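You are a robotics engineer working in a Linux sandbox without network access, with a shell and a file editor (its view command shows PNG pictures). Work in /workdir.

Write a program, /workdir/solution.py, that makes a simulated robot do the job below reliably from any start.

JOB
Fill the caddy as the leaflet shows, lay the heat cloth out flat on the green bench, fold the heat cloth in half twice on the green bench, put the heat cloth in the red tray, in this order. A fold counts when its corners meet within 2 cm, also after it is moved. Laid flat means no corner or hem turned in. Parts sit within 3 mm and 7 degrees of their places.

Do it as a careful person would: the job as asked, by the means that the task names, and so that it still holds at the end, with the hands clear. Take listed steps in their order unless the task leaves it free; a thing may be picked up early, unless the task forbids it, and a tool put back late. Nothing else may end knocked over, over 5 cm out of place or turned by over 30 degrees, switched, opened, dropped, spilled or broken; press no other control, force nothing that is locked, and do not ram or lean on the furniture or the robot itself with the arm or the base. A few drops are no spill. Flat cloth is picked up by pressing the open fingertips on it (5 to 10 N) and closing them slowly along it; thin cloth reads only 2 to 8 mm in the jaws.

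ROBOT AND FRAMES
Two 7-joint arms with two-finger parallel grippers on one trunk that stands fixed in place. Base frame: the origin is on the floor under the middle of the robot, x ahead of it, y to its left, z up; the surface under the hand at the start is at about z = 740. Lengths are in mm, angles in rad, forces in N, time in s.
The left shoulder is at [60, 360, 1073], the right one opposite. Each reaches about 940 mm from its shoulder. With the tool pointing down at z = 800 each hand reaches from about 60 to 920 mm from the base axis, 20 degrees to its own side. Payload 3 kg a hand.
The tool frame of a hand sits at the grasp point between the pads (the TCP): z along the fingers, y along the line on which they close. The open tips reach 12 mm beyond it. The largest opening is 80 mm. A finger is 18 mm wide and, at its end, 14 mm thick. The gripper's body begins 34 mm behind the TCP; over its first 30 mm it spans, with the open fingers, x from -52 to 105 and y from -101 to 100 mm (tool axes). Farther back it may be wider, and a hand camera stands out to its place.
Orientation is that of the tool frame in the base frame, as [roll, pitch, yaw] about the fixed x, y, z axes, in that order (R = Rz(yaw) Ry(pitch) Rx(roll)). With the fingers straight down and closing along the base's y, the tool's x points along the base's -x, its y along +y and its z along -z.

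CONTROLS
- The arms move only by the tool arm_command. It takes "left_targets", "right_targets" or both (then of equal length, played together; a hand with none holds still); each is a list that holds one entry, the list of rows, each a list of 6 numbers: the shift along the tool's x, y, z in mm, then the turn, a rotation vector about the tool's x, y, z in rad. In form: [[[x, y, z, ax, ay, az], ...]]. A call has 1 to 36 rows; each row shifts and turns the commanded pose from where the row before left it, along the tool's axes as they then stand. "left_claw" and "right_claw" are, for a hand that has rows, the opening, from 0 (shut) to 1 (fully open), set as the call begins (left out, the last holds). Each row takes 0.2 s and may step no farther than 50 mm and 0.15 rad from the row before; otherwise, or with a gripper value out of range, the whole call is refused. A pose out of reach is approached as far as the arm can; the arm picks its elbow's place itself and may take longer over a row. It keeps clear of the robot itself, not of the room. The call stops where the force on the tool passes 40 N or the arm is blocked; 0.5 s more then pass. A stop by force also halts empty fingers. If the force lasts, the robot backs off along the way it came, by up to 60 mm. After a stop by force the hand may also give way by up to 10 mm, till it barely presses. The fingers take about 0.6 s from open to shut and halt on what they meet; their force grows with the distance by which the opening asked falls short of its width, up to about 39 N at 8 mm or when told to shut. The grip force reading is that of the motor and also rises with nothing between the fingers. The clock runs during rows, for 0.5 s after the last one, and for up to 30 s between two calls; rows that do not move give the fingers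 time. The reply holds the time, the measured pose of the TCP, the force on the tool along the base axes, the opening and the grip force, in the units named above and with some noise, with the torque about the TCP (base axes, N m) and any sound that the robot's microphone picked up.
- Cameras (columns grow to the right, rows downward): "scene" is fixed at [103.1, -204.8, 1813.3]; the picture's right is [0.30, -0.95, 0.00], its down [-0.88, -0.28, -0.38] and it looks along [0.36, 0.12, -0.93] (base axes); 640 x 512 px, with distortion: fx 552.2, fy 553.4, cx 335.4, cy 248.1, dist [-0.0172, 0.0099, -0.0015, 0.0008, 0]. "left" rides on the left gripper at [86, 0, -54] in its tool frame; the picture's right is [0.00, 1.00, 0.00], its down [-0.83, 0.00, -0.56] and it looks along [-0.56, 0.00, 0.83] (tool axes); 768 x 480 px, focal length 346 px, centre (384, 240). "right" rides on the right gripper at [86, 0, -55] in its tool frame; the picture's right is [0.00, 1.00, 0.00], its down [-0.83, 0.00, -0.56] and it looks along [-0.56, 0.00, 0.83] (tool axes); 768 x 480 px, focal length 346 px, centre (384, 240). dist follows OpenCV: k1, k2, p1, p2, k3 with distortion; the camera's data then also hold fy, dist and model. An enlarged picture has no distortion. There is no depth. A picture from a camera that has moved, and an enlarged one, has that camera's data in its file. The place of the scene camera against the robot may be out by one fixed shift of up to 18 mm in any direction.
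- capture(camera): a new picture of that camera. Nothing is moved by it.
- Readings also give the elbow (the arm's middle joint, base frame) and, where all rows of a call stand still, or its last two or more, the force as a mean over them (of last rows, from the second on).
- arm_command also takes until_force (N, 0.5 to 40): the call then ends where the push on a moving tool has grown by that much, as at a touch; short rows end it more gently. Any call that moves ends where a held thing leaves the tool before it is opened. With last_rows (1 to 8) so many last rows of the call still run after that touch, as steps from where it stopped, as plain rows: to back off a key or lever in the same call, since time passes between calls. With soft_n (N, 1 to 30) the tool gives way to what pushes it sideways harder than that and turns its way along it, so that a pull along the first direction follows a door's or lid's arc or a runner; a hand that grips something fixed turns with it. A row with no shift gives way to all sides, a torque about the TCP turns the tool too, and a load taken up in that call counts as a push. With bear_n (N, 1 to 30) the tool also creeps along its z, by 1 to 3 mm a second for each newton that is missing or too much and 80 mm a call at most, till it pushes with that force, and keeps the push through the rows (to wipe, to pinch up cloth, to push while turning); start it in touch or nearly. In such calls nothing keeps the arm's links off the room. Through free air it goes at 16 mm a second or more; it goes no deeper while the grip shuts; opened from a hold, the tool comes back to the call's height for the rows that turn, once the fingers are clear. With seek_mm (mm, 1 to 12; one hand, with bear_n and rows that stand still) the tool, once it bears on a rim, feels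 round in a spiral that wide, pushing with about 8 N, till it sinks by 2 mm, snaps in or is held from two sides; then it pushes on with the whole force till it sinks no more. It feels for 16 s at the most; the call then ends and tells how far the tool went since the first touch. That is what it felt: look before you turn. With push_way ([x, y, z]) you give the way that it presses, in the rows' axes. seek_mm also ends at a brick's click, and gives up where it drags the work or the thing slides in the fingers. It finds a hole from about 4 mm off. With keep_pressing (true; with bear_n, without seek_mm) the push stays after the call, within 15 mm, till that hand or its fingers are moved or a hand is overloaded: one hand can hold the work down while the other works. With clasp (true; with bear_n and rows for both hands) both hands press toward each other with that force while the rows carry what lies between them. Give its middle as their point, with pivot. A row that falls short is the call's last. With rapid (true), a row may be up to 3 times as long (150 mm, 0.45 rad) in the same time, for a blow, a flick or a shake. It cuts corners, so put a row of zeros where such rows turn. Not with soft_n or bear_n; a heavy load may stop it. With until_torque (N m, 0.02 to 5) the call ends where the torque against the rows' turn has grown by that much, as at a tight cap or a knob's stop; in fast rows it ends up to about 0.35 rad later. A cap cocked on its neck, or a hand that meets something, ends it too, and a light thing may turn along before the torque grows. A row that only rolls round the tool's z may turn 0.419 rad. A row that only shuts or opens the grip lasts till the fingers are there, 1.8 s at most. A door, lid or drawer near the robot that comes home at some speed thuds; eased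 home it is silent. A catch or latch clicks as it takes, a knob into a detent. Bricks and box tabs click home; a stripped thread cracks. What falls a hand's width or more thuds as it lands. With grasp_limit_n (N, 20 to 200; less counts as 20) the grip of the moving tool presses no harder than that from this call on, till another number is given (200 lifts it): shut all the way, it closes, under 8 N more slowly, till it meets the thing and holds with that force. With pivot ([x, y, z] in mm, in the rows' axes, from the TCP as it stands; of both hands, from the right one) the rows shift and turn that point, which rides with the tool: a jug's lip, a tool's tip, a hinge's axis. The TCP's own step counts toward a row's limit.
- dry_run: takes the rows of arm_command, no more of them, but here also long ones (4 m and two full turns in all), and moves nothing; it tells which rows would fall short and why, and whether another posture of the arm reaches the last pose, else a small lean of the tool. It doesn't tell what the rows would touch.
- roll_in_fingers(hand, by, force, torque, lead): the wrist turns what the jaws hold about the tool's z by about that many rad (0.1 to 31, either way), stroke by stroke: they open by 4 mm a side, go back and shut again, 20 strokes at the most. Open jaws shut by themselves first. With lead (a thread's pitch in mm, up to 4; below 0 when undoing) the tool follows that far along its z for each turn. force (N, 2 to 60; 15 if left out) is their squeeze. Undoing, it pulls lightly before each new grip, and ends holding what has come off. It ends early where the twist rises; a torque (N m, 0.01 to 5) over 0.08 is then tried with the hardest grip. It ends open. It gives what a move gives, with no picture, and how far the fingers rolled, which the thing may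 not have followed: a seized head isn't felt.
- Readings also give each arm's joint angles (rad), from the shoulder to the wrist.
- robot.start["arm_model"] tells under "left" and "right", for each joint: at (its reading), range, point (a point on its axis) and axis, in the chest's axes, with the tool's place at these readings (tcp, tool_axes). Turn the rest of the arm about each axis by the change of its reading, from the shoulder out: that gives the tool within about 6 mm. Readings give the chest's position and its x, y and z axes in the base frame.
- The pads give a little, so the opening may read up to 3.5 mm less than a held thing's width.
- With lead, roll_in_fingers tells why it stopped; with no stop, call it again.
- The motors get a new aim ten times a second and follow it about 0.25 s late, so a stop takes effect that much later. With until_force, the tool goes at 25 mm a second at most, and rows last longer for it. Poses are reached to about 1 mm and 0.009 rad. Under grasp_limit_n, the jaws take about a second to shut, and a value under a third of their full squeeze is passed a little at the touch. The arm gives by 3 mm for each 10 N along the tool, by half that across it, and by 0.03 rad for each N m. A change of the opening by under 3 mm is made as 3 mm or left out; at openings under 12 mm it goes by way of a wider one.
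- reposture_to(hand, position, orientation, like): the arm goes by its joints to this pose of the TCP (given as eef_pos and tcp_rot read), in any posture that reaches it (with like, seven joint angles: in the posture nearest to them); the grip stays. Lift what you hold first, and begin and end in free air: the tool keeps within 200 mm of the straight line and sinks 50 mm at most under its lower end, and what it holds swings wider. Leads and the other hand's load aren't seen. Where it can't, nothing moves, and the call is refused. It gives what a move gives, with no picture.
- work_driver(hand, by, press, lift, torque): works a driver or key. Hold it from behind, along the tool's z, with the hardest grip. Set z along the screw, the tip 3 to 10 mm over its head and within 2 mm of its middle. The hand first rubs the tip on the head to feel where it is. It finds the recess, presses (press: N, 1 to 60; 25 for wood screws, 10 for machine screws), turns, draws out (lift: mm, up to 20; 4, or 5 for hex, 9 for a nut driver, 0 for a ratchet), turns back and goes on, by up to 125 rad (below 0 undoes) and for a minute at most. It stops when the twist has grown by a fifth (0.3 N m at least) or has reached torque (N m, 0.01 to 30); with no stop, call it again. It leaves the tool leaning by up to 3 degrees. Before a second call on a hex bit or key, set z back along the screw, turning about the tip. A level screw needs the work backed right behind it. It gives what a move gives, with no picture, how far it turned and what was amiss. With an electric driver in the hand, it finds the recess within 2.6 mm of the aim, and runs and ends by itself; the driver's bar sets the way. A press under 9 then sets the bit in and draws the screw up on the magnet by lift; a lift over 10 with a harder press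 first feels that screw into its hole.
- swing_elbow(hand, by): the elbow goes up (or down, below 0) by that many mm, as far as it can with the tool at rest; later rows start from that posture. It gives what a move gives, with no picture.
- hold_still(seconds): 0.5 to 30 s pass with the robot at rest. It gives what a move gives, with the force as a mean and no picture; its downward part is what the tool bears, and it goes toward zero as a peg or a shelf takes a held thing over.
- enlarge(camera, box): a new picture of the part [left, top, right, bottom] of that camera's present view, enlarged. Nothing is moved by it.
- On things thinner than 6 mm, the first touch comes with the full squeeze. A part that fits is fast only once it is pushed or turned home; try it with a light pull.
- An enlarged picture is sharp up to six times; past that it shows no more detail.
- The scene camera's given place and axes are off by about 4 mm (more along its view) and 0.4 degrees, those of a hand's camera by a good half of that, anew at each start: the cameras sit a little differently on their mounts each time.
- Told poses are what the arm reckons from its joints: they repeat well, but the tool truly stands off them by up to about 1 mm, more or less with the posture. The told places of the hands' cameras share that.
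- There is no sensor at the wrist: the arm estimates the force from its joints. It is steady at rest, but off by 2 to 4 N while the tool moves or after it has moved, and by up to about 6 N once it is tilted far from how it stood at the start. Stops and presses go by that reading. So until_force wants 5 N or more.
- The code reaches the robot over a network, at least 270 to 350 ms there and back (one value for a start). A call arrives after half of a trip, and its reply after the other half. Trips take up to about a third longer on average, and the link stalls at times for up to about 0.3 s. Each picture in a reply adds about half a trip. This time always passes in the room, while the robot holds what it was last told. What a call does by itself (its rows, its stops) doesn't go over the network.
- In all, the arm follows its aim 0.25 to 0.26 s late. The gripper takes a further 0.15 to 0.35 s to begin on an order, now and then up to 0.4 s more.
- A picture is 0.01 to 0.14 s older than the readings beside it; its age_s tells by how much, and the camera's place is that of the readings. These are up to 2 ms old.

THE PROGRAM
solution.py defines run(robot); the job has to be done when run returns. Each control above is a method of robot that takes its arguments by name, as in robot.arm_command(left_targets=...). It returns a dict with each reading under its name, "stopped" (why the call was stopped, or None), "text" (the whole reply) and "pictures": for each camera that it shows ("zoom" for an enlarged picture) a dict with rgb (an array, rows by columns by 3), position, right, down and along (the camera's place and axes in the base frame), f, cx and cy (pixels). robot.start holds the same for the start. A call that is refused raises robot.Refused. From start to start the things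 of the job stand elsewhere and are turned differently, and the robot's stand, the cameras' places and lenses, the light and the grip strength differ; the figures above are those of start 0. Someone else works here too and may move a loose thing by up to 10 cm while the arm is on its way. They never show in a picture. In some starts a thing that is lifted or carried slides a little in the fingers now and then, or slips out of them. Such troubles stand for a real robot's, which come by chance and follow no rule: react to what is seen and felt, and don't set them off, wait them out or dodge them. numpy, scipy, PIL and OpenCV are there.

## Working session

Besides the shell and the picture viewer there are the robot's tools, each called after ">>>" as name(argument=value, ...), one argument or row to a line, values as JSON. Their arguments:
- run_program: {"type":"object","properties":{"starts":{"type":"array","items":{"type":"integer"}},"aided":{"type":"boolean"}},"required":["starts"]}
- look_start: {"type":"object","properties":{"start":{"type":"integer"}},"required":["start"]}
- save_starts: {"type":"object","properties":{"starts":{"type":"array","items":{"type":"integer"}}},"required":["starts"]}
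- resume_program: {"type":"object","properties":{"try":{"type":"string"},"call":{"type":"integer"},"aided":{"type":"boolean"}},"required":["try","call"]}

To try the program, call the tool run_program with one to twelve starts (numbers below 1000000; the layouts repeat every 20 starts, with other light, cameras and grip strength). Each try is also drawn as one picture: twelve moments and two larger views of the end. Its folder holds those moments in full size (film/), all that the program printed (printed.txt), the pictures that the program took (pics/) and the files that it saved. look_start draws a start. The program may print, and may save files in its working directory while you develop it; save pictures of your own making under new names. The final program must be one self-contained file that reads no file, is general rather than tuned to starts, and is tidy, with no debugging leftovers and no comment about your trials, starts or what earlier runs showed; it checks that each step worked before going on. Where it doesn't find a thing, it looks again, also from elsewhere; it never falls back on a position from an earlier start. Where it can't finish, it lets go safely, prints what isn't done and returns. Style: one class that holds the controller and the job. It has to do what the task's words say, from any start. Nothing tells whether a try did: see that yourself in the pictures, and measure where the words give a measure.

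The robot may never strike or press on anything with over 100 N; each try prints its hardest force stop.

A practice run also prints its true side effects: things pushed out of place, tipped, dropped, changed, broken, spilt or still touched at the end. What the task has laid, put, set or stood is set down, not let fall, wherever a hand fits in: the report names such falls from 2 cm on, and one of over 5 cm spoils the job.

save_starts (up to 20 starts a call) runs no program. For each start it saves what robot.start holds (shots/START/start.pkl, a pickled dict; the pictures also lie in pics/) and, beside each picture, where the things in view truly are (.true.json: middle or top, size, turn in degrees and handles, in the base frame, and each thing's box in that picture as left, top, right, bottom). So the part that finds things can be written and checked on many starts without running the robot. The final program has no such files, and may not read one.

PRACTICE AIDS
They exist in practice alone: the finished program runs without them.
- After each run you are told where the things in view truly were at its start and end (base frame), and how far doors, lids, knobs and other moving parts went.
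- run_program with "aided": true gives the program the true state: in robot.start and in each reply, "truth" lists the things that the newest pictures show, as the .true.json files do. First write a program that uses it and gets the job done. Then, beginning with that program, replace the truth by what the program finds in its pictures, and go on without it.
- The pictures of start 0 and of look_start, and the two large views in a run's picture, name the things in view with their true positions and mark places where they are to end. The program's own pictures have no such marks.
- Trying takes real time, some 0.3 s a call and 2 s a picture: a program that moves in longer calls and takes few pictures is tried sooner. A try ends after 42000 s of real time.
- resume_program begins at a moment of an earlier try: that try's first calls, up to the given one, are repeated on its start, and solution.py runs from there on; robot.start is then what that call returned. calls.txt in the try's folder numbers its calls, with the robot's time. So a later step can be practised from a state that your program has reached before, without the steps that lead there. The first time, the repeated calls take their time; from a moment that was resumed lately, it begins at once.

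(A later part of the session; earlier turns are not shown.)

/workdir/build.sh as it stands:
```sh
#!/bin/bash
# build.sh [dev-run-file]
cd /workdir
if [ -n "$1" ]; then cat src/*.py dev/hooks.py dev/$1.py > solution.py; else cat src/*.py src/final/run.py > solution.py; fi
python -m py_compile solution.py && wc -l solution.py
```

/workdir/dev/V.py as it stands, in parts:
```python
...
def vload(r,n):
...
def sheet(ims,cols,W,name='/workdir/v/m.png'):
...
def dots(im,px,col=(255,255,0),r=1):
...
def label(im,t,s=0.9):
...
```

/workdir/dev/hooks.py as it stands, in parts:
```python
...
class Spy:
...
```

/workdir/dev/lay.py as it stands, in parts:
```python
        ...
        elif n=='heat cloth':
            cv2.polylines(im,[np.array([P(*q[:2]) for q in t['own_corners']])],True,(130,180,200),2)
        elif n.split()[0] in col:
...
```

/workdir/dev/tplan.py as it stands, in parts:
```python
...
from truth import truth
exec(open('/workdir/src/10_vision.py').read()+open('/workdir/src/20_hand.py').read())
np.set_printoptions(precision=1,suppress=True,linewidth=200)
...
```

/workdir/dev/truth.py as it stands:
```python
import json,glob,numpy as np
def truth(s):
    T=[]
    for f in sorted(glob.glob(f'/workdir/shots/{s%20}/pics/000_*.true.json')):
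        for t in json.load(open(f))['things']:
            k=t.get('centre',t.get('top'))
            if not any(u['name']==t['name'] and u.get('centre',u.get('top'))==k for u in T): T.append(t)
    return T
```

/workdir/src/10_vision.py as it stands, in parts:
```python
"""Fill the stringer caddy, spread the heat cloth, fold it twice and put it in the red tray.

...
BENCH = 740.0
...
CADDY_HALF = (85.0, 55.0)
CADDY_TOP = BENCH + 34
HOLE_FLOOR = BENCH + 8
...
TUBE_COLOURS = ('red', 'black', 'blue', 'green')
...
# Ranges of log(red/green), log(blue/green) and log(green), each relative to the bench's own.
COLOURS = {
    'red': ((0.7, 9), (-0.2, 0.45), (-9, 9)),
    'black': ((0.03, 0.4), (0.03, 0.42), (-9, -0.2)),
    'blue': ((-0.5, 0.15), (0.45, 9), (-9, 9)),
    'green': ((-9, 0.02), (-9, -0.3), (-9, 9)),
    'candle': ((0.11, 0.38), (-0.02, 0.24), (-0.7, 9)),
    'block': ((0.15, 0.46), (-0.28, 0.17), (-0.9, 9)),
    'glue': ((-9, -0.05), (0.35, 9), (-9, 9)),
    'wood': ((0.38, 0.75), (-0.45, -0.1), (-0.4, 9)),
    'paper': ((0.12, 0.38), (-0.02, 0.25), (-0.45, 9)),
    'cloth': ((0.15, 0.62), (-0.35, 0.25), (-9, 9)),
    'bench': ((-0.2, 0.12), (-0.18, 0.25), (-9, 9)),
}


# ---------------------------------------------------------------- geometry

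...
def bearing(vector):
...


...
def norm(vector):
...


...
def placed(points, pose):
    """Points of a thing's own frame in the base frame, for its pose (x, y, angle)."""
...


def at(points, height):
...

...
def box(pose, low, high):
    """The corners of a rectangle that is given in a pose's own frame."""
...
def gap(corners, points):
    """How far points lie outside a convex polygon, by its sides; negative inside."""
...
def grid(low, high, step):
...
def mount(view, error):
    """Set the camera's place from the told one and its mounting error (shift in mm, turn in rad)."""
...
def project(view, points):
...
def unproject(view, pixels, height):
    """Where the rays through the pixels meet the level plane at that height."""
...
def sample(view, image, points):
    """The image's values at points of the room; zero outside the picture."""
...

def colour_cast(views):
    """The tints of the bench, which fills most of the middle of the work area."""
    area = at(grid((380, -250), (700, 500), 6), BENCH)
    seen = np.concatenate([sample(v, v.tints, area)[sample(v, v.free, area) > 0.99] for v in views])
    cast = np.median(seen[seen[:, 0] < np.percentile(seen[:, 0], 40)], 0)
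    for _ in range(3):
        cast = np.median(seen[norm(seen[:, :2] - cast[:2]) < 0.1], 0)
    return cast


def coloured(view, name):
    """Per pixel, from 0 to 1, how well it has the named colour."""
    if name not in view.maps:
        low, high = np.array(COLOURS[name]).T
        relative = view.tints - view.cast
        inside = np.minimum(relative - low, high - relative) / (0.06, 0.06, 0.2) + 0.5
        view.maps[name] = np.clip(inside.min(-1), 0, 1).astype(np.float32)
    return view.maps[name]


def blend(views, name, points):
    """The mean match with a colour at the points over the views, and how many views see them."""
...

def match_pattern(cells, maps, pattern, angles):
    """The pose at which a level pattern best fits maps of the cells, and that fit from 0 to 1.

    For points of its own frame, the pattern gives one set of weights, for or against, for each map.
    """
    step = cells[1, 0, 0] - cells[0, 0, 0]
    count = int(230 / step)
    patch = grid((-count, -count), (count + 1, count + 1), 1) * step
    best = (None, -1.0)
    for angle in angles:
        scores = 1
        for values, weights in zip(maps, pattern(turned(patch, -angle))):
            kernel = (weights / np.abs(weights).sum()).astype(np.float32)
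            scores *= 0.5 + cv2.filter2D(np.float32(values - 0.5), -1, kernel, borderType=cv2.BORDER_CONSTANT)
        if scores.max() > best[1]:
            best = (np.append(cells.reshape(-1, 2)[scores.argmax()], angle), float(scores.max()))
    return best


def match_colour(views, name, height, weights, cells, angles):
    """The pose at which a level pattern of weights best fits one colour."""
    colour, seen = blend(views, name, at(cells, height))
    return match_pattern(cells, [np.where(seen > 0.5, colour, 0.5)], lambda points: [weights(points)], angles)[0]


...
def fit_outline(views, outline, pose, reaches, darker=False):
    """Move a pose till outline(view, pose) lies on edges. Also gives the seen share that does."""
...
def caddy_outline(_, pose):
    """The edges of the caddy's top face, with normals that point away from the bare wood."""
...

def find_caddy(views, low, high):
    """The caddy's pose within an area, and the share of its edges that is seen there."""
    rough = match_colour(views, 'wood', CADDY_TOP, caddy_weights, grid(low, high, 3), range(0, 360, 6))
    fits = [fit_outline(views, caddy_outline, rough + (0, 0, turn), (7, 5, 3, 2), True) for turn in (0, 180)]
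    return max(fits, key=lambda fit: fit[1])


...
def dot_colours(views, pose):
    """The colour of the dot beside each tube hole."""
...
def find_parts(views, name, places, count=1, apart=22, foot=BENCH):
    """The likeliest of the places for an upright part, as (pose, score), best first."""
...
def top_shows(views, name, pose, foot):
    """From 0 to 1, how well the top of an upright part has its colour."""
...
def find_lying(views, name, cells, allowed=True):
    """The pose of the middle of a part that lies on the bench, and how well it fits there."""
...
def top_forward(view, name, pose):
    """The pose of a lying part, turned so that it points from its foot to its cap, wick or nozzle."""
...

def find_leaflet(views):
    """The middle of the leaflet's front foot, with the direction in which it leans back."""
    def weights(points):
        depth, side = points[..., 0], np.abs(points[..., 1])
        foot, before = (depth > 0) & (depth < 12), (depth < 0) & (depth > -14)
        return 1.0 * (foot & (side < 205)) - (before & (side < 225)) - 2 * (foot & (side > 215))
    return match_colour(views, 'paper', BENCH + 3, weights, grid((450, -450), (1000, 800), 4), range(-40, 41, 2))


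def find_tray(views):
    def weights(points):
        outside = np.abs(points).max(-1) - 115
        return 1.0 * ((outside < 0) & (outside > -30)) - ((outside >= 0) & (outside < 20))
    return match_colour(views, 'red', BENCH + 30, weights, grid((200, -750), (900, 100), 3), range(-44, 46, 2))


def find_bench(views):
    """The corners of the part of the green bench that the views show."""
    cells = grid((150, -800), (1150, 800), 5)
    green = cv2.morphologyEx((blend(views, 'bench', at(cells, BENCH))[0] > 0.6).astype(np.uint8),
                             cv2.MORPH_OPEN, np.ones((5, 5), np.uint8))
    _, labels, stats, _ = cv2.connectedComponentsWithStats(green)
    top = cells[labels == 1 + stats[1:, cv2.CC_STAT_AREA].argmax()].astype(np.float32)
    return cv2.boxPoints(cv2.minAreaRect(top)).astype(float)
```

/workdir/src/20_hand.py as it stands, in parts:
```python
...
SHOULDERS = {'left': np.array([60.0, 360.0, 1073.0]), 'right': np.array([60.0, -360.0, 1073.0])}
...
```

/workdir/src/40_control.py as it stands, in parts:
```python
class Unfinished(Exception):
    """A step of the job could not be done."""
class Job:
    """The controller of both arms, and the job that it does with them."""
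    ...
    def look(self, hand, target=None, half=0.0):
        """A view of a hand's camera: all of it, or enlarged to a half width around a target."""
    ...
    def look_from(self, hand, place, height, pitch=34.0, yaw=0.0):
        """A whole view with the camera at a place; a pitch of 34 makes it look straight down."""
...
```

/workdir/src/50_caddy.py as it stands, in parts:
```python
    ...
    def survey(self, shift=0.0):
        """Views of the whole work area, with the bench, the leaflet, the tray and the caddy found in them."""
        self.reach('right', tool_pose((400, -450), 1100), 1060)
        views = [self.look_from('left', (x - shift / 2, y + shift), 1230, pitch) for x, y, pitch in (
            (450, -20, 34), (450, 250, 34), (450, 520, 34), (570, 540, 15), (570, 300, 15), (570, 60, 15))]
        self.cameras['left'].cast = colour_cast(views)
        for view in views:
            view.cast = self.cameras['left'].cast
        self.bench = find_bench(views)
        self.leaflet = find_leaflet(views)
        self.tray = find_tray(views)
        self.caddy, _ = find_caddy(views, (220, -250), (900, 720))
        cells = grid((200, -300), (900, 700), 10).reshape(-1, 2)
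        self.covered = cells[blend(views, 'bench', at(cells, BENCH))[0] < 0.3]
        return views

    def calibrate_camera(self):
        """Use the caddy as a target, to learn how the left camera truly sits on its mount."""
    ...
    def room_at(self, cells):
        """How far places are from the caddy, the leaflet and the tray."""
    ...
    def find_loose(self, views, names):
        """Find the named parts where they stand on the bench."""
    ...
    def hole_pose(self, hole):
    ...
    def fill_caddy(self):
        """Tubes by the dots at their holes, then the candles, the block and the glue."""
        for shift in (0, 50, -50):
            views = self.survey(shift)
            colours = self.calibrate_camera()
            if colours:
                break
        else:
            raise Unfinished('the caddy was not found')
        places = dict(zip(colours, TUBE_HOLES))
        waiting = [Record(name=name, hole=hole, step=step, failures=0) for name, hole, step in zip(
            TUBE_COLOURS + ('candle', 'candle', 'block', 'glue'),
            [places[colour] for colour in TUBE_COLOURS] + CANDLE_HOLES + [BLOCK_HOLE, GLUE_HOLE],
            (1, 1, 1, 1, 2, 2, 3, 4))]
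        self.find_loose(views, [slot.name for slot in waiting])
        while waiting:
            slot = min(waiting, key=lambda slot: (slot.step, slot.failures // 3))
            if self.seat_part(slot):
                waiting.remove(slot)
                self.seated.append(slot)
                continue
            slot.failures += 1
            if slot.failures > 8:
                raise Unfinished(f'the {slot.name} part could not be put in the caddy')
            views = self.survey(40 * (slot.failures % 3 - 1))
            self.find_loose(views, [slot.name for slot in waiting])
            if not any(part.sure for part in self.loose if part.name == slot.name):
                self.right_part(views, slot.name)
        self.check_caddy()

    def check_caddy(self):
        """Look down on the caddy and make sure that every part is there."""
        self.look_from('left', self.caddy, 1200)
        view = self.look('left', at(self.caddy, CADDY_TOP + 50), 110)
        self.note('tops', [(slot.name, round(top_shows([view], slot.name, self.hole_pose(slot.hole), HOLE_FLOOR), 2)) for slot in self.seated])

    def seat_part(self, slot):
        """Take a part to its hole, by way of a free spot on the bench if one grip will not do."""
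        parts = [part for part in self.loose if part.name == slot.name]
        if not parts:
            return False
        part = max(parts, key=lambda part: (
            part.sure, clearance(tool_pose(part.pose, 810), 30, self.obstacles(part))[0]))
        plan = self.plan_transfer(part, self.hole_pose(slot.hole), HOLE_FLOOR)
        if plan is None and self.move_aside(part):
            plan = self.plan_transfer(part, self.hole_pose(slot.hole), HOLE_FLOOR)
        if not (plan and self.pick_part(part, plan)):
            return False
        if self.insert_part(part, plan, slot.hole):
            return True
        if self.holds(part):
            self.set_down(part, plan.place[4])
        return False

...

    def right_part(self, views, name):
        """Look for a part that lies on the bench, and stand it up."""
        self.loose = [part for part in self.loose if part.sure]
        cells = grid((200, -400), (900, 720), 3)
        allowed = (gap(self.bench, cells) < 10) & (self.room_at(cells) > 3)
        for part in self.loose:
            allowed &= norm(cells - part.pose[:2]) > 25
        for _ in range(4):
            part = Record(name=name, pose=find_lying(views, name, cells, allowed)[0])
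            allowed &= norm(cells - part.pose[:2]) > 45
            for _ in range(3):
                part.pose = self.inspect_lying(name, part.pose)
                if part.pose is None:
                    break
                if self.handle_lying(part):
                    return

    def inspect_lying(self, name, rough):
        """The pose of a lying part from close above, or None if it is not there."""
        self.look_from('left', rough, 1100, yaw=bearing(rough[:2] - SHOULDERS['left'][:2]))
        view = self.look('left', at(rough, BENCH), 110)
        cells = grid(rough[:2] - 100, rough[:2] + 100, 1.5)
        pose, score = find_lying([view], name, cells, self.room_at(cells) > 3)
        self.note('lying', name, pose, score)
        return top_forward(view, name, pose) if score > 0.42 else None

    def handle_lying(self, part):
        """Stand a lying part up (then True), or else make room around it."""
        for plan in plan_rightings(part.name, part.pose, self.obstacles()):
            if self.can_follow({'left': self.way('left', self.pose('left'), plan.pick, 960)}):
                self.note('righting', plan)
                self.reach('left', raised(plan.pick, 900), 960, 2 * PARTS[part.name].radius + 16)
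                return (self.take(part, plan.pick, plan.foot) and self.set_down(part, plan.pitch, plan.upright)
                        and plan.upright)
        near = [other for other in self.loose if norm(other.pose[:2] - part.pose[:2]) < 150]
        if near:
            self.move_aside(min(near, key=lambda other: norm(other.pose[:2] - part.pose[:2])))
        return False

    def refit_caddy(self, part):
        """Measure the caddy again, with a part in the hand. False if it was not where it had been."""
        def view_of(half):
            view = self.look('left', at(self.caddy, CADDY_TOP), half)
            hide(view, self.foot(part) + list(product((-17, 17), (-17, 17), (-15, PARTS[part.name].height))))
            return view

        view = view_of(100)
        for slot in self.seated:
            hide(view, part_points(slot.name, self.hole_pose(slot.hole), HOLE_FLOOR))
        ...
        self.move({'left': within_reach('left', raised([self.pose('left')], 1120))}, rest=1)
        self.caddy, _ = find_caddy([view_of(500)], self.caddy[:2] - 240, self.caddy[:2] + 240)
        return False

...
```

```bash
cd /workdir && python - <<'EOF'
p='src/10_vision.py'; s=open(p).read()
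a=s.index("COLOURS = {"); b=s.index("# ---------------------------------------------------------------- geometry")
s=s[:a]+'''COLOURS = {
    'red': ((0.7, 9), (-0.17, 0.5), (-9, 9)),
    'black': ((0.02, 0.4), (0.05, 0.48), (-9, -0.15)),
    'blue': ((-0.5, 0.15), (0.48, 9), (-9, 9)),
    'green': ((-9, 0.02), (-9, -0.27), (-9, 9)),
    'candle': ((0.06, 0.36), (0.01, 0.38), (-0.6, 9)),
    'block': ((0.14, 0.45), (-0.25, 0.2), (-0.85, 9)),
    'glue': ((-9, -0.05), (0.38, 9), (-9, 9)),
    'wood': ((0.35, 0.75), (-0.42, -0.07), (-0.4, 9)),
    'paper': ((0.12, 0.38), (0.0, 0.28), (-0.45, 9)),
    'cloth': ((0.14, 0.62), (-0.35, 0.3), (-9, 9)),
    'bench': ((-0.22, 0.1), (-0.15, 0.27), (-9, 9)),
}


'''+s[b:]
a=s.index("def colour_cast"); b=s.index("def coloured")
s=s[:a]+'''def colour_cast(views):
    """The tints of the bench, which fills most of the work area, where it mirrors the sky least."""
    area = at(grid((380, -250), (700, 500), 6), BENCH)
    seen = np.concatenate([sample(v, v.tints, area)[sample(v, v.free, area) > 0.99] for v in views])
    rough = np.median(seen[seen[:, 0] < np.percentile(seen[:, 0], 40)], 0)
    seen = seen[(np.abs(seen - rough) < (0.15, 0.3, 9)).all(1)]
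    return np.median(seen[seen[:, 1] < np.percentile(seen[:, 1], 30)], 0)


'''+s[b:]
s=s.replace('''def match_colour(views, name, height, weights, cells, angles):
    """The pose at which a level pattern of weights best fits one colour."""
    colour, seen = blend(views, name, at(cells, height))
    return match_pattern(cells, [np.where(seen > 0.5, colour, 0.5)], lambda points: [weights(points)], angles)[0]
''','''def match_colour(views, name, height, weights, cells, angles, bench):
    """The pose on the bench at which a level pattern of weights best fits one colour."""
    colour, seen = blend(views, name, at(cells, height))
    colour = np.where(seen > 0.5, colour, 0.5) * (gap(bench, cells) < -10)
    return match_pattern(cells, [colour], lambda points: [weights(points)], angles)[0]
''')
s=s.replace("def find_caddy(views, low, high):","def find_caddy(views, bench, low, high):").replace("grid(low, high, 3), range(0, 360, 6))","grid(low, high, 3), range(0, 360, 6), bench)")
s=s.replace("def find_leaflet(views):","def find_leaflet(views, bench):").replace("    return match_colour(views, 'paper', BENCH + 3, weights, grid((450, -450), (1000, 800), 4), range(-40, 41, 2))",
"    cells = grid((450, -450), (1000, 800), 4)\n    return match_colour(views, 'paper', BENCH + 3, weights, cells, range(-40, 41, 2), bench)")
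s=s.replace("def find_tray(views):","def find_tray(views, bench):").replace("    return match_colour(views, 'red', BENCH + 30, weights, grid((200, -750), (900, 100), 3), range(-44, 46, 2))",
"    cells = grid((200, -750), (900, 100), 3)\n    return match_colour(views, 'red', BENCH + 30, weights, cells, range(-44, 46, 2), bench)")
a=s.index("def find_bench")
s=s[:a]+'''def find_bench(views):
    """The corners of the part of the green bench that the views show."""
    cells = grid((150, -800), (1150, 800), 5)
    green = opened(blend(views, 'bench', at(cells, BENCH))[0] > 0.6, 4)
    top = cells[green & largest(grown(green, 6))].astype(np.float32)
    return cv2.boxPoints(cv2.minAreaRect(top)).astype(float)


def heap(views, cells):
    """The cells that the cloth covers: its colour, over more room than any part takes."""
    step = cells[1, 0, 0] - cells[0, 0, 0]
    return grown(opened(blend(views, 'cloth', at(cells, BENCH + 10))[0] > 0.5, 24 / step), 12 / step)
'''
s=s.replace('''def match_pattern(''','''def grown(mask, radius):
    """A mask grown by a radius in cells, or shrunk where that is negative."""
    if radius < 0:
        return ~grown(~mask, -radius)
    return cv2.distanceTransform(np.uint8(~mask), cv2.DIST_L2, cv2.DIST_MASK_PRECISE) <= radius


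def opened(mask, radius):
    return grown(grown(mask, -radius), radius)


def largest(mask):
    """The largest connected part of a mask."""
    count, labels, stats, _ = cv2.connectedComponentsWithStats(np.uint8(mask))
    return labels == 1 + stats[1:, cv2.CC_STAT_AREA].argmax() if count > 1 else mask


def match_pattern(''')
open(p,'w').write(s)
p='src/50_caddy.py'; s=open(p).read()
s=s.replace("find_leaflet(views)","find_leaflet(views, self.bench)").replace("find_tray(views)","find_tray(views, self.bench)").replace("find_caddy(views, (220","find_caddy(views, self.bench, (220").replace("find_caddy([view_of(500)], self","find_caddy([view_of(500)], self.bench, self")
open(p,'w').write(s)
EOF
cat > dev/tsurvey.py <<'EOF'
exec(open('/workdir/dev/V.py').read().split("if __name__")[0])
from truth import truth
NAME={'short candle':'candle','candle block':'block','glue bottle':'glue',**{c+' stringer tube':c for c in TUBE_COLOURS}}
def one(r):
    r=os.path.basename(r); T=truth(int(r.split('start')[1])); V=[vload(r,n) for n in range(1,12)]; K=V[10].d['known']; cast=colour_cast(V[:6])
    for v in V: v.cast=cast; mount(v,V[10].d['err'])
    S=V[:6]; B=find_bench(S); L=find_leaflet(S,B); Tr=find_tray(S,B); C,q=find_caddy(S,B,(220,-250),(900,720)); out=[]
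    g=lambda n:[np.array(t.get('centre',t.get('top'))[:2]) for t in T if t['name']==n]
    b=g('green bench')[0]; e=np.r_[B[:,0].min()-b[0]+345,B[:,0].max()-b[0]-345,B[:,1].max()-b[1]-607]
    if np.abs(e).max()>22: out.append(f'BENCH{e.round()}')
    if g('leaflet') and norm(placed((96,0),L)-g('leaflet')[0])>15: out.append(f"LEAF{(placed((96,0),L)-g('leaflet')[0]).round()}")
    if norm(Tr[:2]-b+(130,378))>25: out.append(f'TRAY{Tr}')
    if norm(C-K['caddy'])>5: out.append(f"CADDY{C-K['caddy']}")
    if dot_colours(V[6:10],K['caddy'])!=list(TUBE_COLOURS): out.append('DOTS')
    cells = grid((200, -400), (900, 720), 2.5).reshape(-1, 2)
    cells = cells[(gap(B, cells) < 0) & (gap(box(L, (0, -210), (193, 210)), cells) > 8)& (gap(box(K['caddy'], np.negative(CADDY_HALF), CADDY_HALF), cells) > 8)&(gap(box(Tr,(-115,-115),(115,115)),cells)>8)]
    R=[]
    for full,n in NAME.items():
        if len(sys.argv)>2 and n not in sys.argv[2:]: continue
        ts=[t for t in T if t['name']==full]
        if not ts: continue
        k=2 if n=='candle' else 1
        F=find_parts(S,n,cells,k+1); e=max(min(norm(p[:2]-t['centre'][:2]) for p,_ in F[:-1]) for t in ts); R.append((n,F[-2][1],F[-1][1]))
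        if e>7 or F[-2][1]<.55 or F[-1][1]>.42: out.append(f"{n[:5]}{'' if e<7 else f'!!!{e:.0f}'} {F[-2][1]:.2f}/{F[-1][1]:.2f}"+(f'{F[-1][0][:2].astype(int)}' if F[-2][1]-F[-1][1]<.2 else ''))
    return r,out,R
from multiprocessing import Pool
cv2.setNumThreads(1); A=[]
for r,out,R in Pool(2).map(one,sorted(glob.glob('/workdir/runs/'+sys.argv[1]+'*'))):
    A+=R
    if out: print(r,*out)
for n in NAME.values():
    X=np.array([a[1:] for a in A if a[0]==n])
    if len(X): print(n,'true',np.percentile(X[:,0],[0,10,50]),'false',np.percentile(X[:,1],[50,90,100]))
EOF
time python dev/tsurvey.py '03[123]'
```

```text
031_start12 black 0.83/0.42
031_start13 candl 0.75/0.45 black 0.82/0.46
031_start2 candl 0.62/0.47[570 580]
031_start3 candl 0.48/0.35[307 157]
031_start5 candl 0.75/0.42
031_start7 candl 0.76/0.48 black 0.74/0.44
032_start40 black 0.90/0.44
032_start47 candl 0.81/0.47 black 0.68/0.48
033_start0 black 0.80/0.47
033_start10 block 0.84/0.45 black 0.70/0.44
033_start15 black 0.79/0.45
033_start16 BENCH[ -5. 130.  10.] candl!!!9 0.56/0.31 glue!!!9 0.81/0.16 red!!!7 0.84/0.31
033_start23 candl 0.54/0.33 black 0.82/0.44
033_start3 candl 0.50/0.36[307 157] black 0.85/0.42
033_start6 LEAF[ 3. 17.]
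candle true [0.48 0.55 0.73] false [0.35 0.45 0.48]
block true [0.58 0.62 0.84] false [0.27 0.32 0.45]
glue true [0.62 0.68 0.76] false [0.16 0.23 0.3 ]
red true [0.81 0.88 0.97] false [0.32 0.36 0.37]
black true [0.62 0.67 0.75] false [0.33 0.45 0.48]
blue true [0.91 0.95 0.99] false [0.   0.14 0.28]
green true [0.93 0.94 0.97] false [0. 0. 0.]
real	2m24.688s
user	4m6.385s
sys	0m5.835s
```

```bash
cd /workdir && grep -v "take True" runs/033_start16/log.txt | cut -c1-170 | head -40; grep -h "move" runs/033_start18/log.txt | cut -c1-300; grep -h depth runs/033_*/log.txt | awk '{print ($3>768)}' | sort | uniq -c
```

```text
[24] survey 
[41] calibrate_camera (['red', 'black', 'blue', 'green'], ([-0.59, -2.09,  0.86,  0.  , -0.01, -0.01]), ([518.39, 329.37, 277.99]))
[41] find_loose [('red', ([620., 300.,   0.]), True), ('black', ([615., 128.,   0.]), True), ('blue', ([615., 205.,   0.]), True), ('green', ([615., 420.,   0.]), True), 
[41] plan_transfer red [620. 300.   0.] pick [-155.    0.] place -157 g90 s0 d0 room [16.08 33.  ]
[52] fit red [621.13 293.1    0.  ] 0.94
[61] caddy [-0.27  1.13  0.17] 0.76
[66] depth 773.5 [ 0.4 -1.7  1.6] 21.9
[76] depth 747.5 [ 0.7 -0.5  1.9] 21.9
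[80] plan_transfer black [615.  127.5   0. ] pick [-135.    0.] place -137 g90 s0 d0 room [24.81  3.16]
[84] fit black [615.07 124.92   0.  ] 0.89
[92] caddy [-1.32 -0.16  0.6 ] 0.85
[98] depth 773.7 [-0.3 -0.2  0.4] 22.0
[107] depth 747.5 [-0.8 -0.5  2.1] 22.0
[110] plan_transfer blue [615. 205.   0.] pick [-135.    0.] place -136 g90 s0 d0 room [47.43  3.16]
[113] fit blue [616.71 201.4    0.  ] 0.97
[121] caddy [-0.34  0.35  0.18] 0.87
[128] depth 773.8 [ 0.4 -0.5  1.8] 21.7
[134] depth 747.61 [ 0.7 -1.   0.3] 21.7
[138] plan_transfer green [615. 420.   0.] pick [-135.    0.] place -136 g90 s0 d0 room [24.28  3.16]
[142] fit green [616.8 415.4   0. ] 0.92
[150] caddy [-1.84  0.17 -0.39] 0.84
[155] depth 773.8 [-0.2 -0.7  1.4] 21.9
[164] depth 747.6 [ 0.2 -0.8  1.1] 21.9
[168] plan_transfer candle [407.5 472.5   0. ] pick [-150.    0.] place -161 g58 s0 d0 room [40.53  3.15]
[172] fit candle [411.16 465.95   0.  ] 0.95
[180] caddy [ 0.55 -1.02 -0.47] 0.68
[185] depth 773.4 [-0.1 -0.2  0.8] 17.7
[193] depth 747.3 [ 1.  -0.9  0.4] 17.7
[196] plan_transfer candle [352.5 265.    0. ] pick [-100.   20.] place -152 g58 s0 d0 room [58.86  2.91]
[201] fit candle [356.69 262.09  -0.  ] 0.93
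[210] caddy [-0.31 -0.28  0.46] 0.69
[217] depth 747.5 [ 0.5 -0.4  0.8] 17.1
[220] plan_transfer block [557.5 177.5  50. ] pick [-130.    0.] place -171 g46 s0 d12 room [24.07 -1.3 ]
[226] fit block [559.33 173.82  52.9 ] 1.0
[234] caddy [-1.41  0.38  0.02] 0.73
[240] depth 772.6 [ 0.6 -0.3 -0.3] 25.6
[248] depth 760.0 [0.6 2.5 2. ] 25.6
[252] plan_transfer glue [440. 550.   0.] pick [-120.   10.] place -121 g57 s0 d0 room [62.09  4.1 ]
[257] fit glue [445.79 546.41   0.  ] 0.58
[267] caddy [-3.26  6.99 -0.97] 0.8
[183] move (['stopped in row 4 (left hand): the held thing left the tool; the commanded pose is now the measured one'], [('left', ([403., 382., 876., -80.,  20.,  -0.]), ([ 463.,  250.,  947., -131.,   20.,   -0.]))])
     88 0
     18 1
```

```bash
cd /workdir && grep -v "take True" runs/033_start18/log.txt | cut -c1-170 | sed -n '/^\[183\]/,/^\[25/p'; cat > /tmp/a.py <<'EOF'
exec(open('/workdir/dev/V.py').read().split("if __name__")[0])
from truth import truth
r='033_start16'; V=[vload(r,n) for n in range(7,11)]; K=vload(r,11).d; rough=V[0].d['known']['caddy']; print(rough,K['known']['caddy'],K['err']*[1,1,1,57,57,57])
ims=[]
for v in V:
    mount(v,np.zeros(6)); print(fit_outline([v],caddy_outline,rough,(8,5,3,2),True))
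    mount(v,K['err']); print('   ',fit_outline([v],caddy_outline,K['known']['caddy'],(3,2),True))
    im=label(v.rgb,''); dots(im,project(v,caddy_outline(v,K['known']['caddy'])[0]),(0,255,255)); ims.append(im[:,140:640])
sheet(ims,4,480)
for r in sorted(glob.glob('/workdir/runs/033*')):
    r=os.path.basename(r); K=vload(r,11).d; t=[t for t in truth(int(r.split('start')[1])) if t['name']=='wooden caddy']
    print(r,K['err']*[1,1,1,57,57,57],K['known']['caddy'][:2]-t[0]['centre'][:2] if t else '')
EOF
python /tmp/a.py
```

```text
[183] move (['stopped in row 4 (left hand): the held thing left the tool; the commanded pose is now the measured one'], [('left', ([403., 382., 876., -80.,  20.,  -0.]), 
[183] insert_part FAILED
[205] survey 
[205] find_loose [('candle', ([402., 382.,   0.]), True), ('block', ([332., 322.,   0.]), True), ('glue', ([350., 152.,   0.]), True)]
[205] plan_transfer candle [402.5 382.5   0. ] pick [-80.  20.] place -131 g58 s0 d0 room [12.31  2.91]
[219] fit candle [403.27 382.74   0.  ] 1.0
[228] caddy [1.29 1.94 0.22] 0.81
[234] depth 773.8 [0.2 0.5 0.9] 17.2
[240] depth 747.8 [-1.1  1.1  1.7] 17.2
[244] plan_transfer block [332.5 322.5   0. ] pick [ 0. 10.] place -151 g46 s0 d12 room [45.47 -1.3 ]
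[251] fit block [332.81 322.41   6.7 ] 0.85
[518.85 337.93 278.03] [518.39 329.37 277.99] [-0.59 -2.09  0.86  0.06 -0.47 -0.65]
(array([521.59, 334.68, 277.5 ]), 0.9046052631578947)
    (array([518.5 , 329.69, 277.96]), 1.0)
(array([520.19, 331.69, 277.34]), 1.0)
    (array([518.35, 329.03, 277.89]), 1.0)
(array([521.19, 326.86, 277.55]), 0.9967105263157895)
    (array([518.34, 329.35, 277.95]), 0.9407894736842105)
(array([515.77, 326.05, 277.64]), 1.0)
    (array([518.34, 329.24, 278.19]), 1.0)
033_start0 [-1.15  1.16  2.21 -0.01 -0.01  0.05] [ 1.99 -0.93]
033_start10 [ 0.45  1.6  -1.06 -0.18  0.02  0.  ] [1.03 0.14]
033_start14 [-2.55  2.17 -1.84 -0.05 -0.15 -0.03] [-0.28  0.48]
033_start15 [ 0.17  0.06  3.65 -0.09 -0.08 -0.04] [ 1.34 -0.09]
033_start16 [-0.59 -2.09  0.86  0.06 -0.47 -0.65] [-1.61  2.37]
033_start17 [ 1.4  -1.49 -0.99 -0.11 -0.08  0.22] [0.   1.53]
033_start18 [ 1.65  1.22  1.66 -0.18  0.    0.06] [-1.56  0.67]
033_start19 [-0.3  -0.05  1.41  0.09  0.01 -0.2 ] [-0.09 -2.23]
033_start23 [ 2.35 -2.38 -0.05  0.05 -0.08  0.1 ] [ 0.56 -2.21]
033_start3 [-2.11 -0.15 -1.1  -0.02 -0.06  0.03] [ 0.54 -1.03]
033_start4 [ 2.39 -0.21 -1.92  0.13 -0.15 -0.43] [0.1  0.83]
033_start6 [-0.23 -3.12  0.02 -0.    0.18  0.28] [1.41 0.43]
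```

View /workdir/v/m.png

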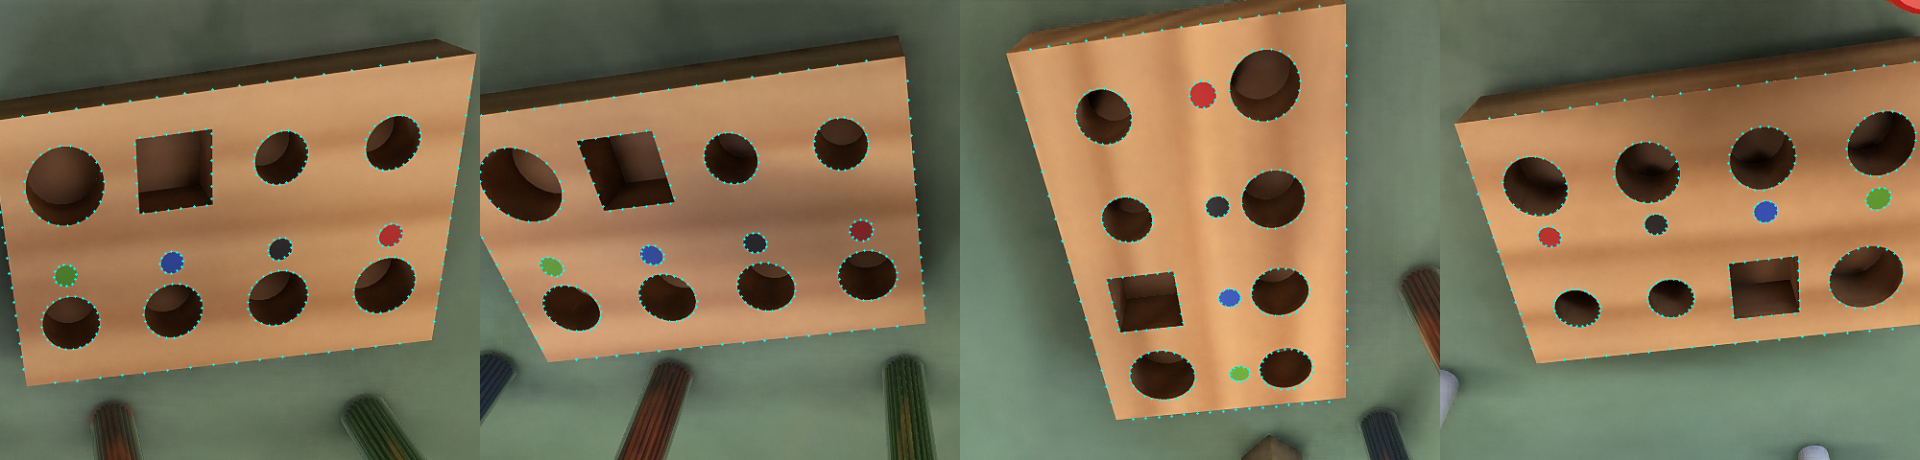

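```bash
cd /workdir && python - <<'EOF'
p='src/50_caddy.py'; s=open(p).read()
a=s.index("        self.find_loose(views, [slot.name for slot in waiting])\n        while waiting:"); b=s.index("    def seat_part")
s=s[:a]+'''        self.find_loose(views, [slot.name for slot in waiting])
        while waiting:
            slot = min(waiting, key=lambda slot: (slot.step, slot.failures // 3))
            if self.seat_part(slot):
                waiting.remove(slot)
                self.seated.append(slot)
                waiting = waiting or self.empty_slots()
                if len(self.loose) >= len(waiting):
                    continue
            slot.failures += 1
            if slot.failures > 8:
                raise Unfinished(f'the {slot.name} part could not be put in the caddy')
            views = self.survey(40 * (slot.failures % 3 - 1))
            self.find_loose(views, [slot.name for slot in waiting])
            if slot in waiting and not any(part.sure for part in self.loose if part.name == slot.name):
                self.right_part(views, slot.name)

    def empty_slots(self):
        """Look down on the caddy, and give back the slots in which no part shows."""
        self.loose, empty = [], self.seated
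        for shift in ((0, 0), (-50, 40), (-50, -40)):
            self.look_from('left', self.caddy[:2] + shift, 1200)
            views = [self.look('left', at(self.caddy, CADDY_TOP + 50), 110)]
            empty = [slot for slot in empty if top_shows(views, slot.name, self.hole_pose(slot.hole), HOLE_FLOOR) < 0.3]
            if not empty:
                break
        self.seated = [slot for slot in self.seated if slot not in empty]
        return empty

'''+s[b:]
a=s.index("    def right_part"); b=s.index("    def handle_lying")
s=s[:a]+'''    def right_part(self, views, name):
        """Look for a part that lies on the bench, and stand it up."""
        doubtful = [part for part in self.loose if part.name == name]
        self.loose = [part for part in self.loose if part.name != name]
        cells = grid((200, -250), (900, 720), 3)
        allowed = (gap(self.bench, cells) < 10) & (self.room_at(cells) > 3) & ~heap(views, cells)
        for part in self.loose:
            allowed &= (norm(cells - part.pose[:2]) > 25) | (not part.sure)
        for _ in range(3):
            part = Record(name=name, pose=find_lying(views, name, cells, allowed)[0])
            allowed &= norm(cells - part.pose[:2]) > 45
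            for _ in range(3):
                part.pose = self.inspect_lying(name, part.pose)
                if part.pose is None:
                    break
                if self.handle_lying(part):
                    return
        self.loose += doubtful

    def inspect_lying(self, name, rough):
        """The pose of a lying part from close above, or None if it is not there."""
        self.look_from('left', rough, 1100, yaw=bearing(rough[:2] - SHOULDERS['left'][:2]))
        view = self.look('left', at(rough, BENCH), 110)
        cells = grid(rough[:2] - 100, rough[:2] + 100, 1.5)
        pose, score = find_lying([view], name, cells, (self.room_at(cells) > 3) & ~heap([view], cells))
        self.note('lying', name, pose, score)
        return top_forward(view, name, pose) if score > 0.45 else None

'''+s[b:]
open(p,'w').write(s)
EOF
ls runs/017_start10/pics runs/012_start10/pics runs/014_start10/pics| grep -v json | tr '\n' ' '; cat dev/mont.py
```

```text
runs/012_start10/pics: 086_right.png 090_right.png 093_right.png 105_scene.png  runs/014_start10/pics: 107_scene.png 108_scene.png 109_zoom.png 111_zoom.png 115_zoom.png  runs/017_start10/pics: 152_zoom.png 159_left.png 161_left.png 164_left.png 167_right.png import sys,glob,os
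from PIL import Image,ImageDraw
# mont.py run [pattern...] -> v/m.png
def main():
    a=sys.argv[1:]; W=int(os.environ.get('W',480)); cols=int(os.environ.get('C',3))
    run=sorted(glob.glob(f'/workdir/runs/{a[0]}*'))[-1]
    fs=[]
    for p in (a[1:] or ['*']): fs+=sorted(glob.glob(f'{run}/pics/{p}.png')) or sorted(glob.glob(f'{run}/{p}.png'))or sorted(glob.glob(f'{run}/{p}.jpg'))
    if len(a)==1: fs=[f for f in fs if not os.path.basename(f).startswith('000')]
    sl=os.environ.get('S')
    if sl: fs=eval(f'fs[{sl}]')
    ims=[Image.open(f).convert('RGB') for f in fs]
    H=int(max(i.height*W/i.width for i in ims))
    M=Image.new('RGB',(W*cols,H*((len(ims)+cols-1)//cols)))
    for k,(f,i) in enumerate(zip(fs,ims)):
        i=i.resize((W,int(i.height*W/i.width)),Image.LANCZOS); ImageDraw.Draw(i).text((3,3),os.path.basename(f)[:-4],fill=(255,255,0)); M.paste(i,(k%cols*W,k//cols*H))
    M.save('/workdir/v/m.png'); print(run,len(fs),M.size)
main()
```

```bash
cd /workdir && cat > /tmp/a.py <<'EOF'
exec(open('/workdir/dev/V.py').read().split("if __name__")[0])
ims=[]
for s in (0,3,4,6,10,14,15,16,17,18,19,23):
    r=f'033_start{s}'; v=vload(r,1); from truth import truth
    t=[t for t in truth(s) if t['name']=='heat cloth'][0]; c=np.array(t['centre'][:2])
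    G=grid(c-170,c+170,0.9); im=sample(v,v.rgb,at(G,742))[::-1,::-1].copy()
    for k,q in enumerate(t['own_corners']):
        p=(c+170-unproject(v,project(v,np.array(q)),742))/0.9; cv2.putText(im,str(k),(int(p[1]),int(p[0])),0,0.5,(255,255,0),1); dots(im,p[::-1],(255,0,0),2)
    ims.append(label(im,s,.6))
sheet(ims,4,378)
EOF
python /tmp/a.py
```

```text
(no output)
```

View /workdir/v/m.png

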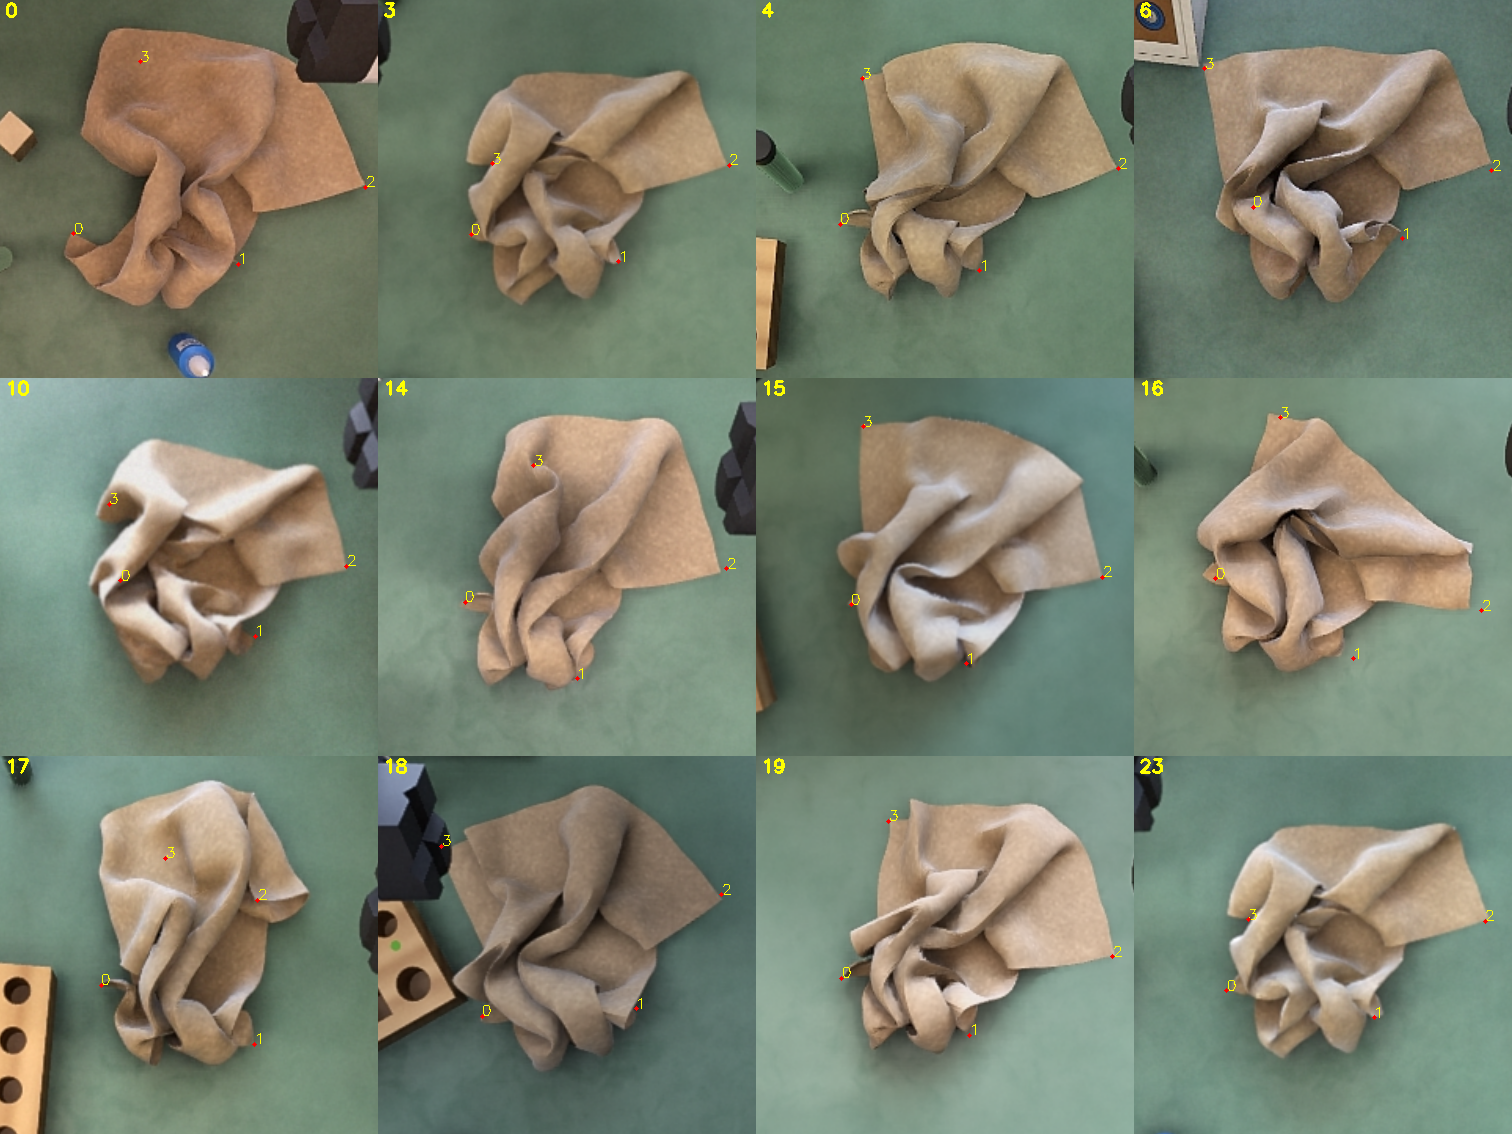

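View /workdir/runs/017_start10/pics/167_right.png

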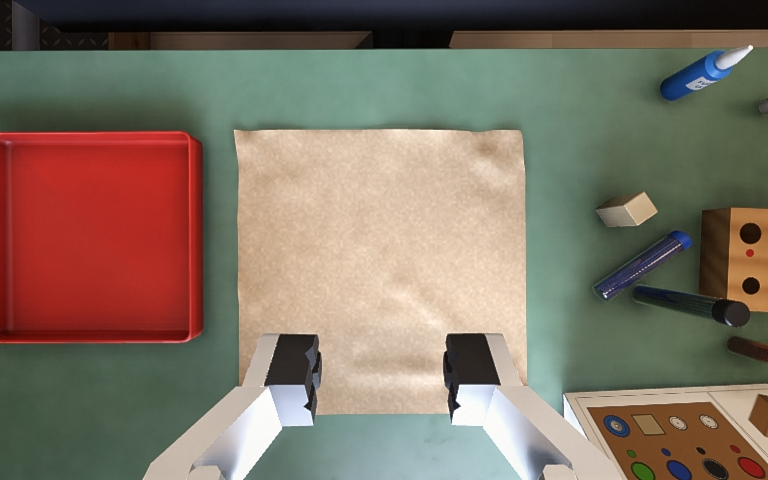

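```bash
cd /workdir && ls runs/017_start10 runs/012_start10; for r in 007 012 017; do echo "== $r"; f=$(ls runs/${r}_start10/*.py 2>/dev/null | head -1); [ -n "$f" ] && sed -n '/^def run/,$p' $f | cut -c1-260; done; grep -n "until_force" runs/017_start10/calls.txt | cut -c1-200 | head; tail -12 runs/017_start10/calls.txt | cut -c1-200
```

```text
runs/012_start10:
calls.txt
film
film.png
pics
printed.txt
solution.py

runs/017_start10:
calls.txt
film
film.png
pics
printed.txt
solution.py
== 007
def run(robot):
    c=C(robot); t0=time.time()
    for P,yaw,w in (([305,-95],-90,50),([310,-90],0,70),([320,-90],-90,70)):
        pinch(c,'left',P,yaw,w=w,pic=True)
        if c.r['left_gripper_width']>0.6: break
        c.go(left=(c.cmd['left'][0]+[0,0,40],None))
    c.go(left=([310,-105,1050],None),right=([670,-130,1050],None)); c.st(); c.sync()
    ctr=np.array([490,-60,1050.])
    L=[];R=[]
    for a in (30,60,90):
        d=np.array([-np.cos(np.radians(a)),np.sin(np.radians(a)),0])*180
        L.append((ctr+d,ori(yaw-a))); R.append((ctr-d,ori(-a)))
    c.go(left=L,right=R); c.st()
    for d in (190,195,200):
        c.go(left=(ctr+[0,d,0],None),right=(ctr-[0,d,0],None)); c.st(d)
    c.cap('scene'); c.cloth(); c.cap('right')
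    shake(c,('left','right'),[0,0,70]); c.st()
    c.cap('scene'); c.cloth(); c.cap('right')
    print(time.time()-t0)
== 012
def run(robot):
    c=C(robot); t0=time.time()
    c.go(left=([600,100,950],None),right=([468,-209,850],None),claw={'right':50})
    c.cap('right'); t=c.cloth(); cs=np.array(t['own_corners'])[:,:2]
    A,B=cs[0],cs[1]
    if pinch(c,'right',A+[0,22],-90,w=60,pic=True)<0.5: return
    if pinch(c,'left',B+[-35,0],-90,w=44,pic=False)<0.5: return
    c.go(left=(c.cmd['left'][0]+[0,0,150],None),right=(c.cmd['right'][0]+[0,0,150],None)); c.st(); c.sync()
    c.go(left=([620,60,1150],ori(-70)),right=([620,-200,1150],ori(-50))); c.st(); c.sync()
    for d in (5,10,15):
        c.go(left=([620,60+d,1150],None),right=([620,-200-d,1150],None)); c.st()
    c.cap('scene'); c.cloth()
    print(time.time()-t0)
== 017
def run(robot):
    c=C(robot); t0=time.time()
    def both(pts,step,**k):
        c.go(left=[([x,93,z],None) for x,z in pts],right=[([x,-215,z],None) for x,z in pts],step=step,**k)
    both([(240,1110)],40); c.grip(left=0,n=1); both([(240,1075)],20); c.st()
    both([(610,765)],49); both([(620,757)],10); c.st()
    c.cap('left'); c.cloth()
    c.grip(left=36,right=36,n=1); c.st()
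    c.cap('left'); c.cloth()
    both([(620,800)],20); c.cap('left'); c.cloth()
    both([(600,950)],49)
    c.go(left=([400,450,1100],ori()),right=campose([440,-60,1150]))
    c.cap('right'); t=c.cloth()
    print(time.time()-t0)
112 230.6 s arm_command
113 231.9 s arm_command
114 234.9 s arm_command
115 236.3 s arm_command
116 236.7 s capture
117 238.8 s arm_command
118 239.2 s capture
119 240.9 s arm_command
120 241.3 s capture
121 243.2 s arm_command
122 247.3 s arm_command
123 247.7 s capture
```

```bash
cd /workdir
cat > dev/run_look.py <<'EOF'
def run(robot):
    job = Job(Spy(robot))
    views = job.survey(); job.calibrate_camera()
    cells = grid((200, -400), (900, 300), 5); m = largest(heap(views, cells) & (job.room_at(cells) > 0) & (gap(job.bench, cells) < -10)); c = cells[m].mean(0)
    for d, z in (((60, -60), 1200), ((60, 60), 1200), ((-20, 0), 1200), ((30, -50), 1080), ((30, 50), 1080)):
        job.look_from('left', c + d, z); job.look('left', at(c, BENCH), 190)
    pickle.dump({k: v for k, v in vars(job).items() if k not in ('robot', 'readings')}, open('state.pkl', 'wb'))
EOF
./build.sh run_look
```

```text
1153 solution.py
```

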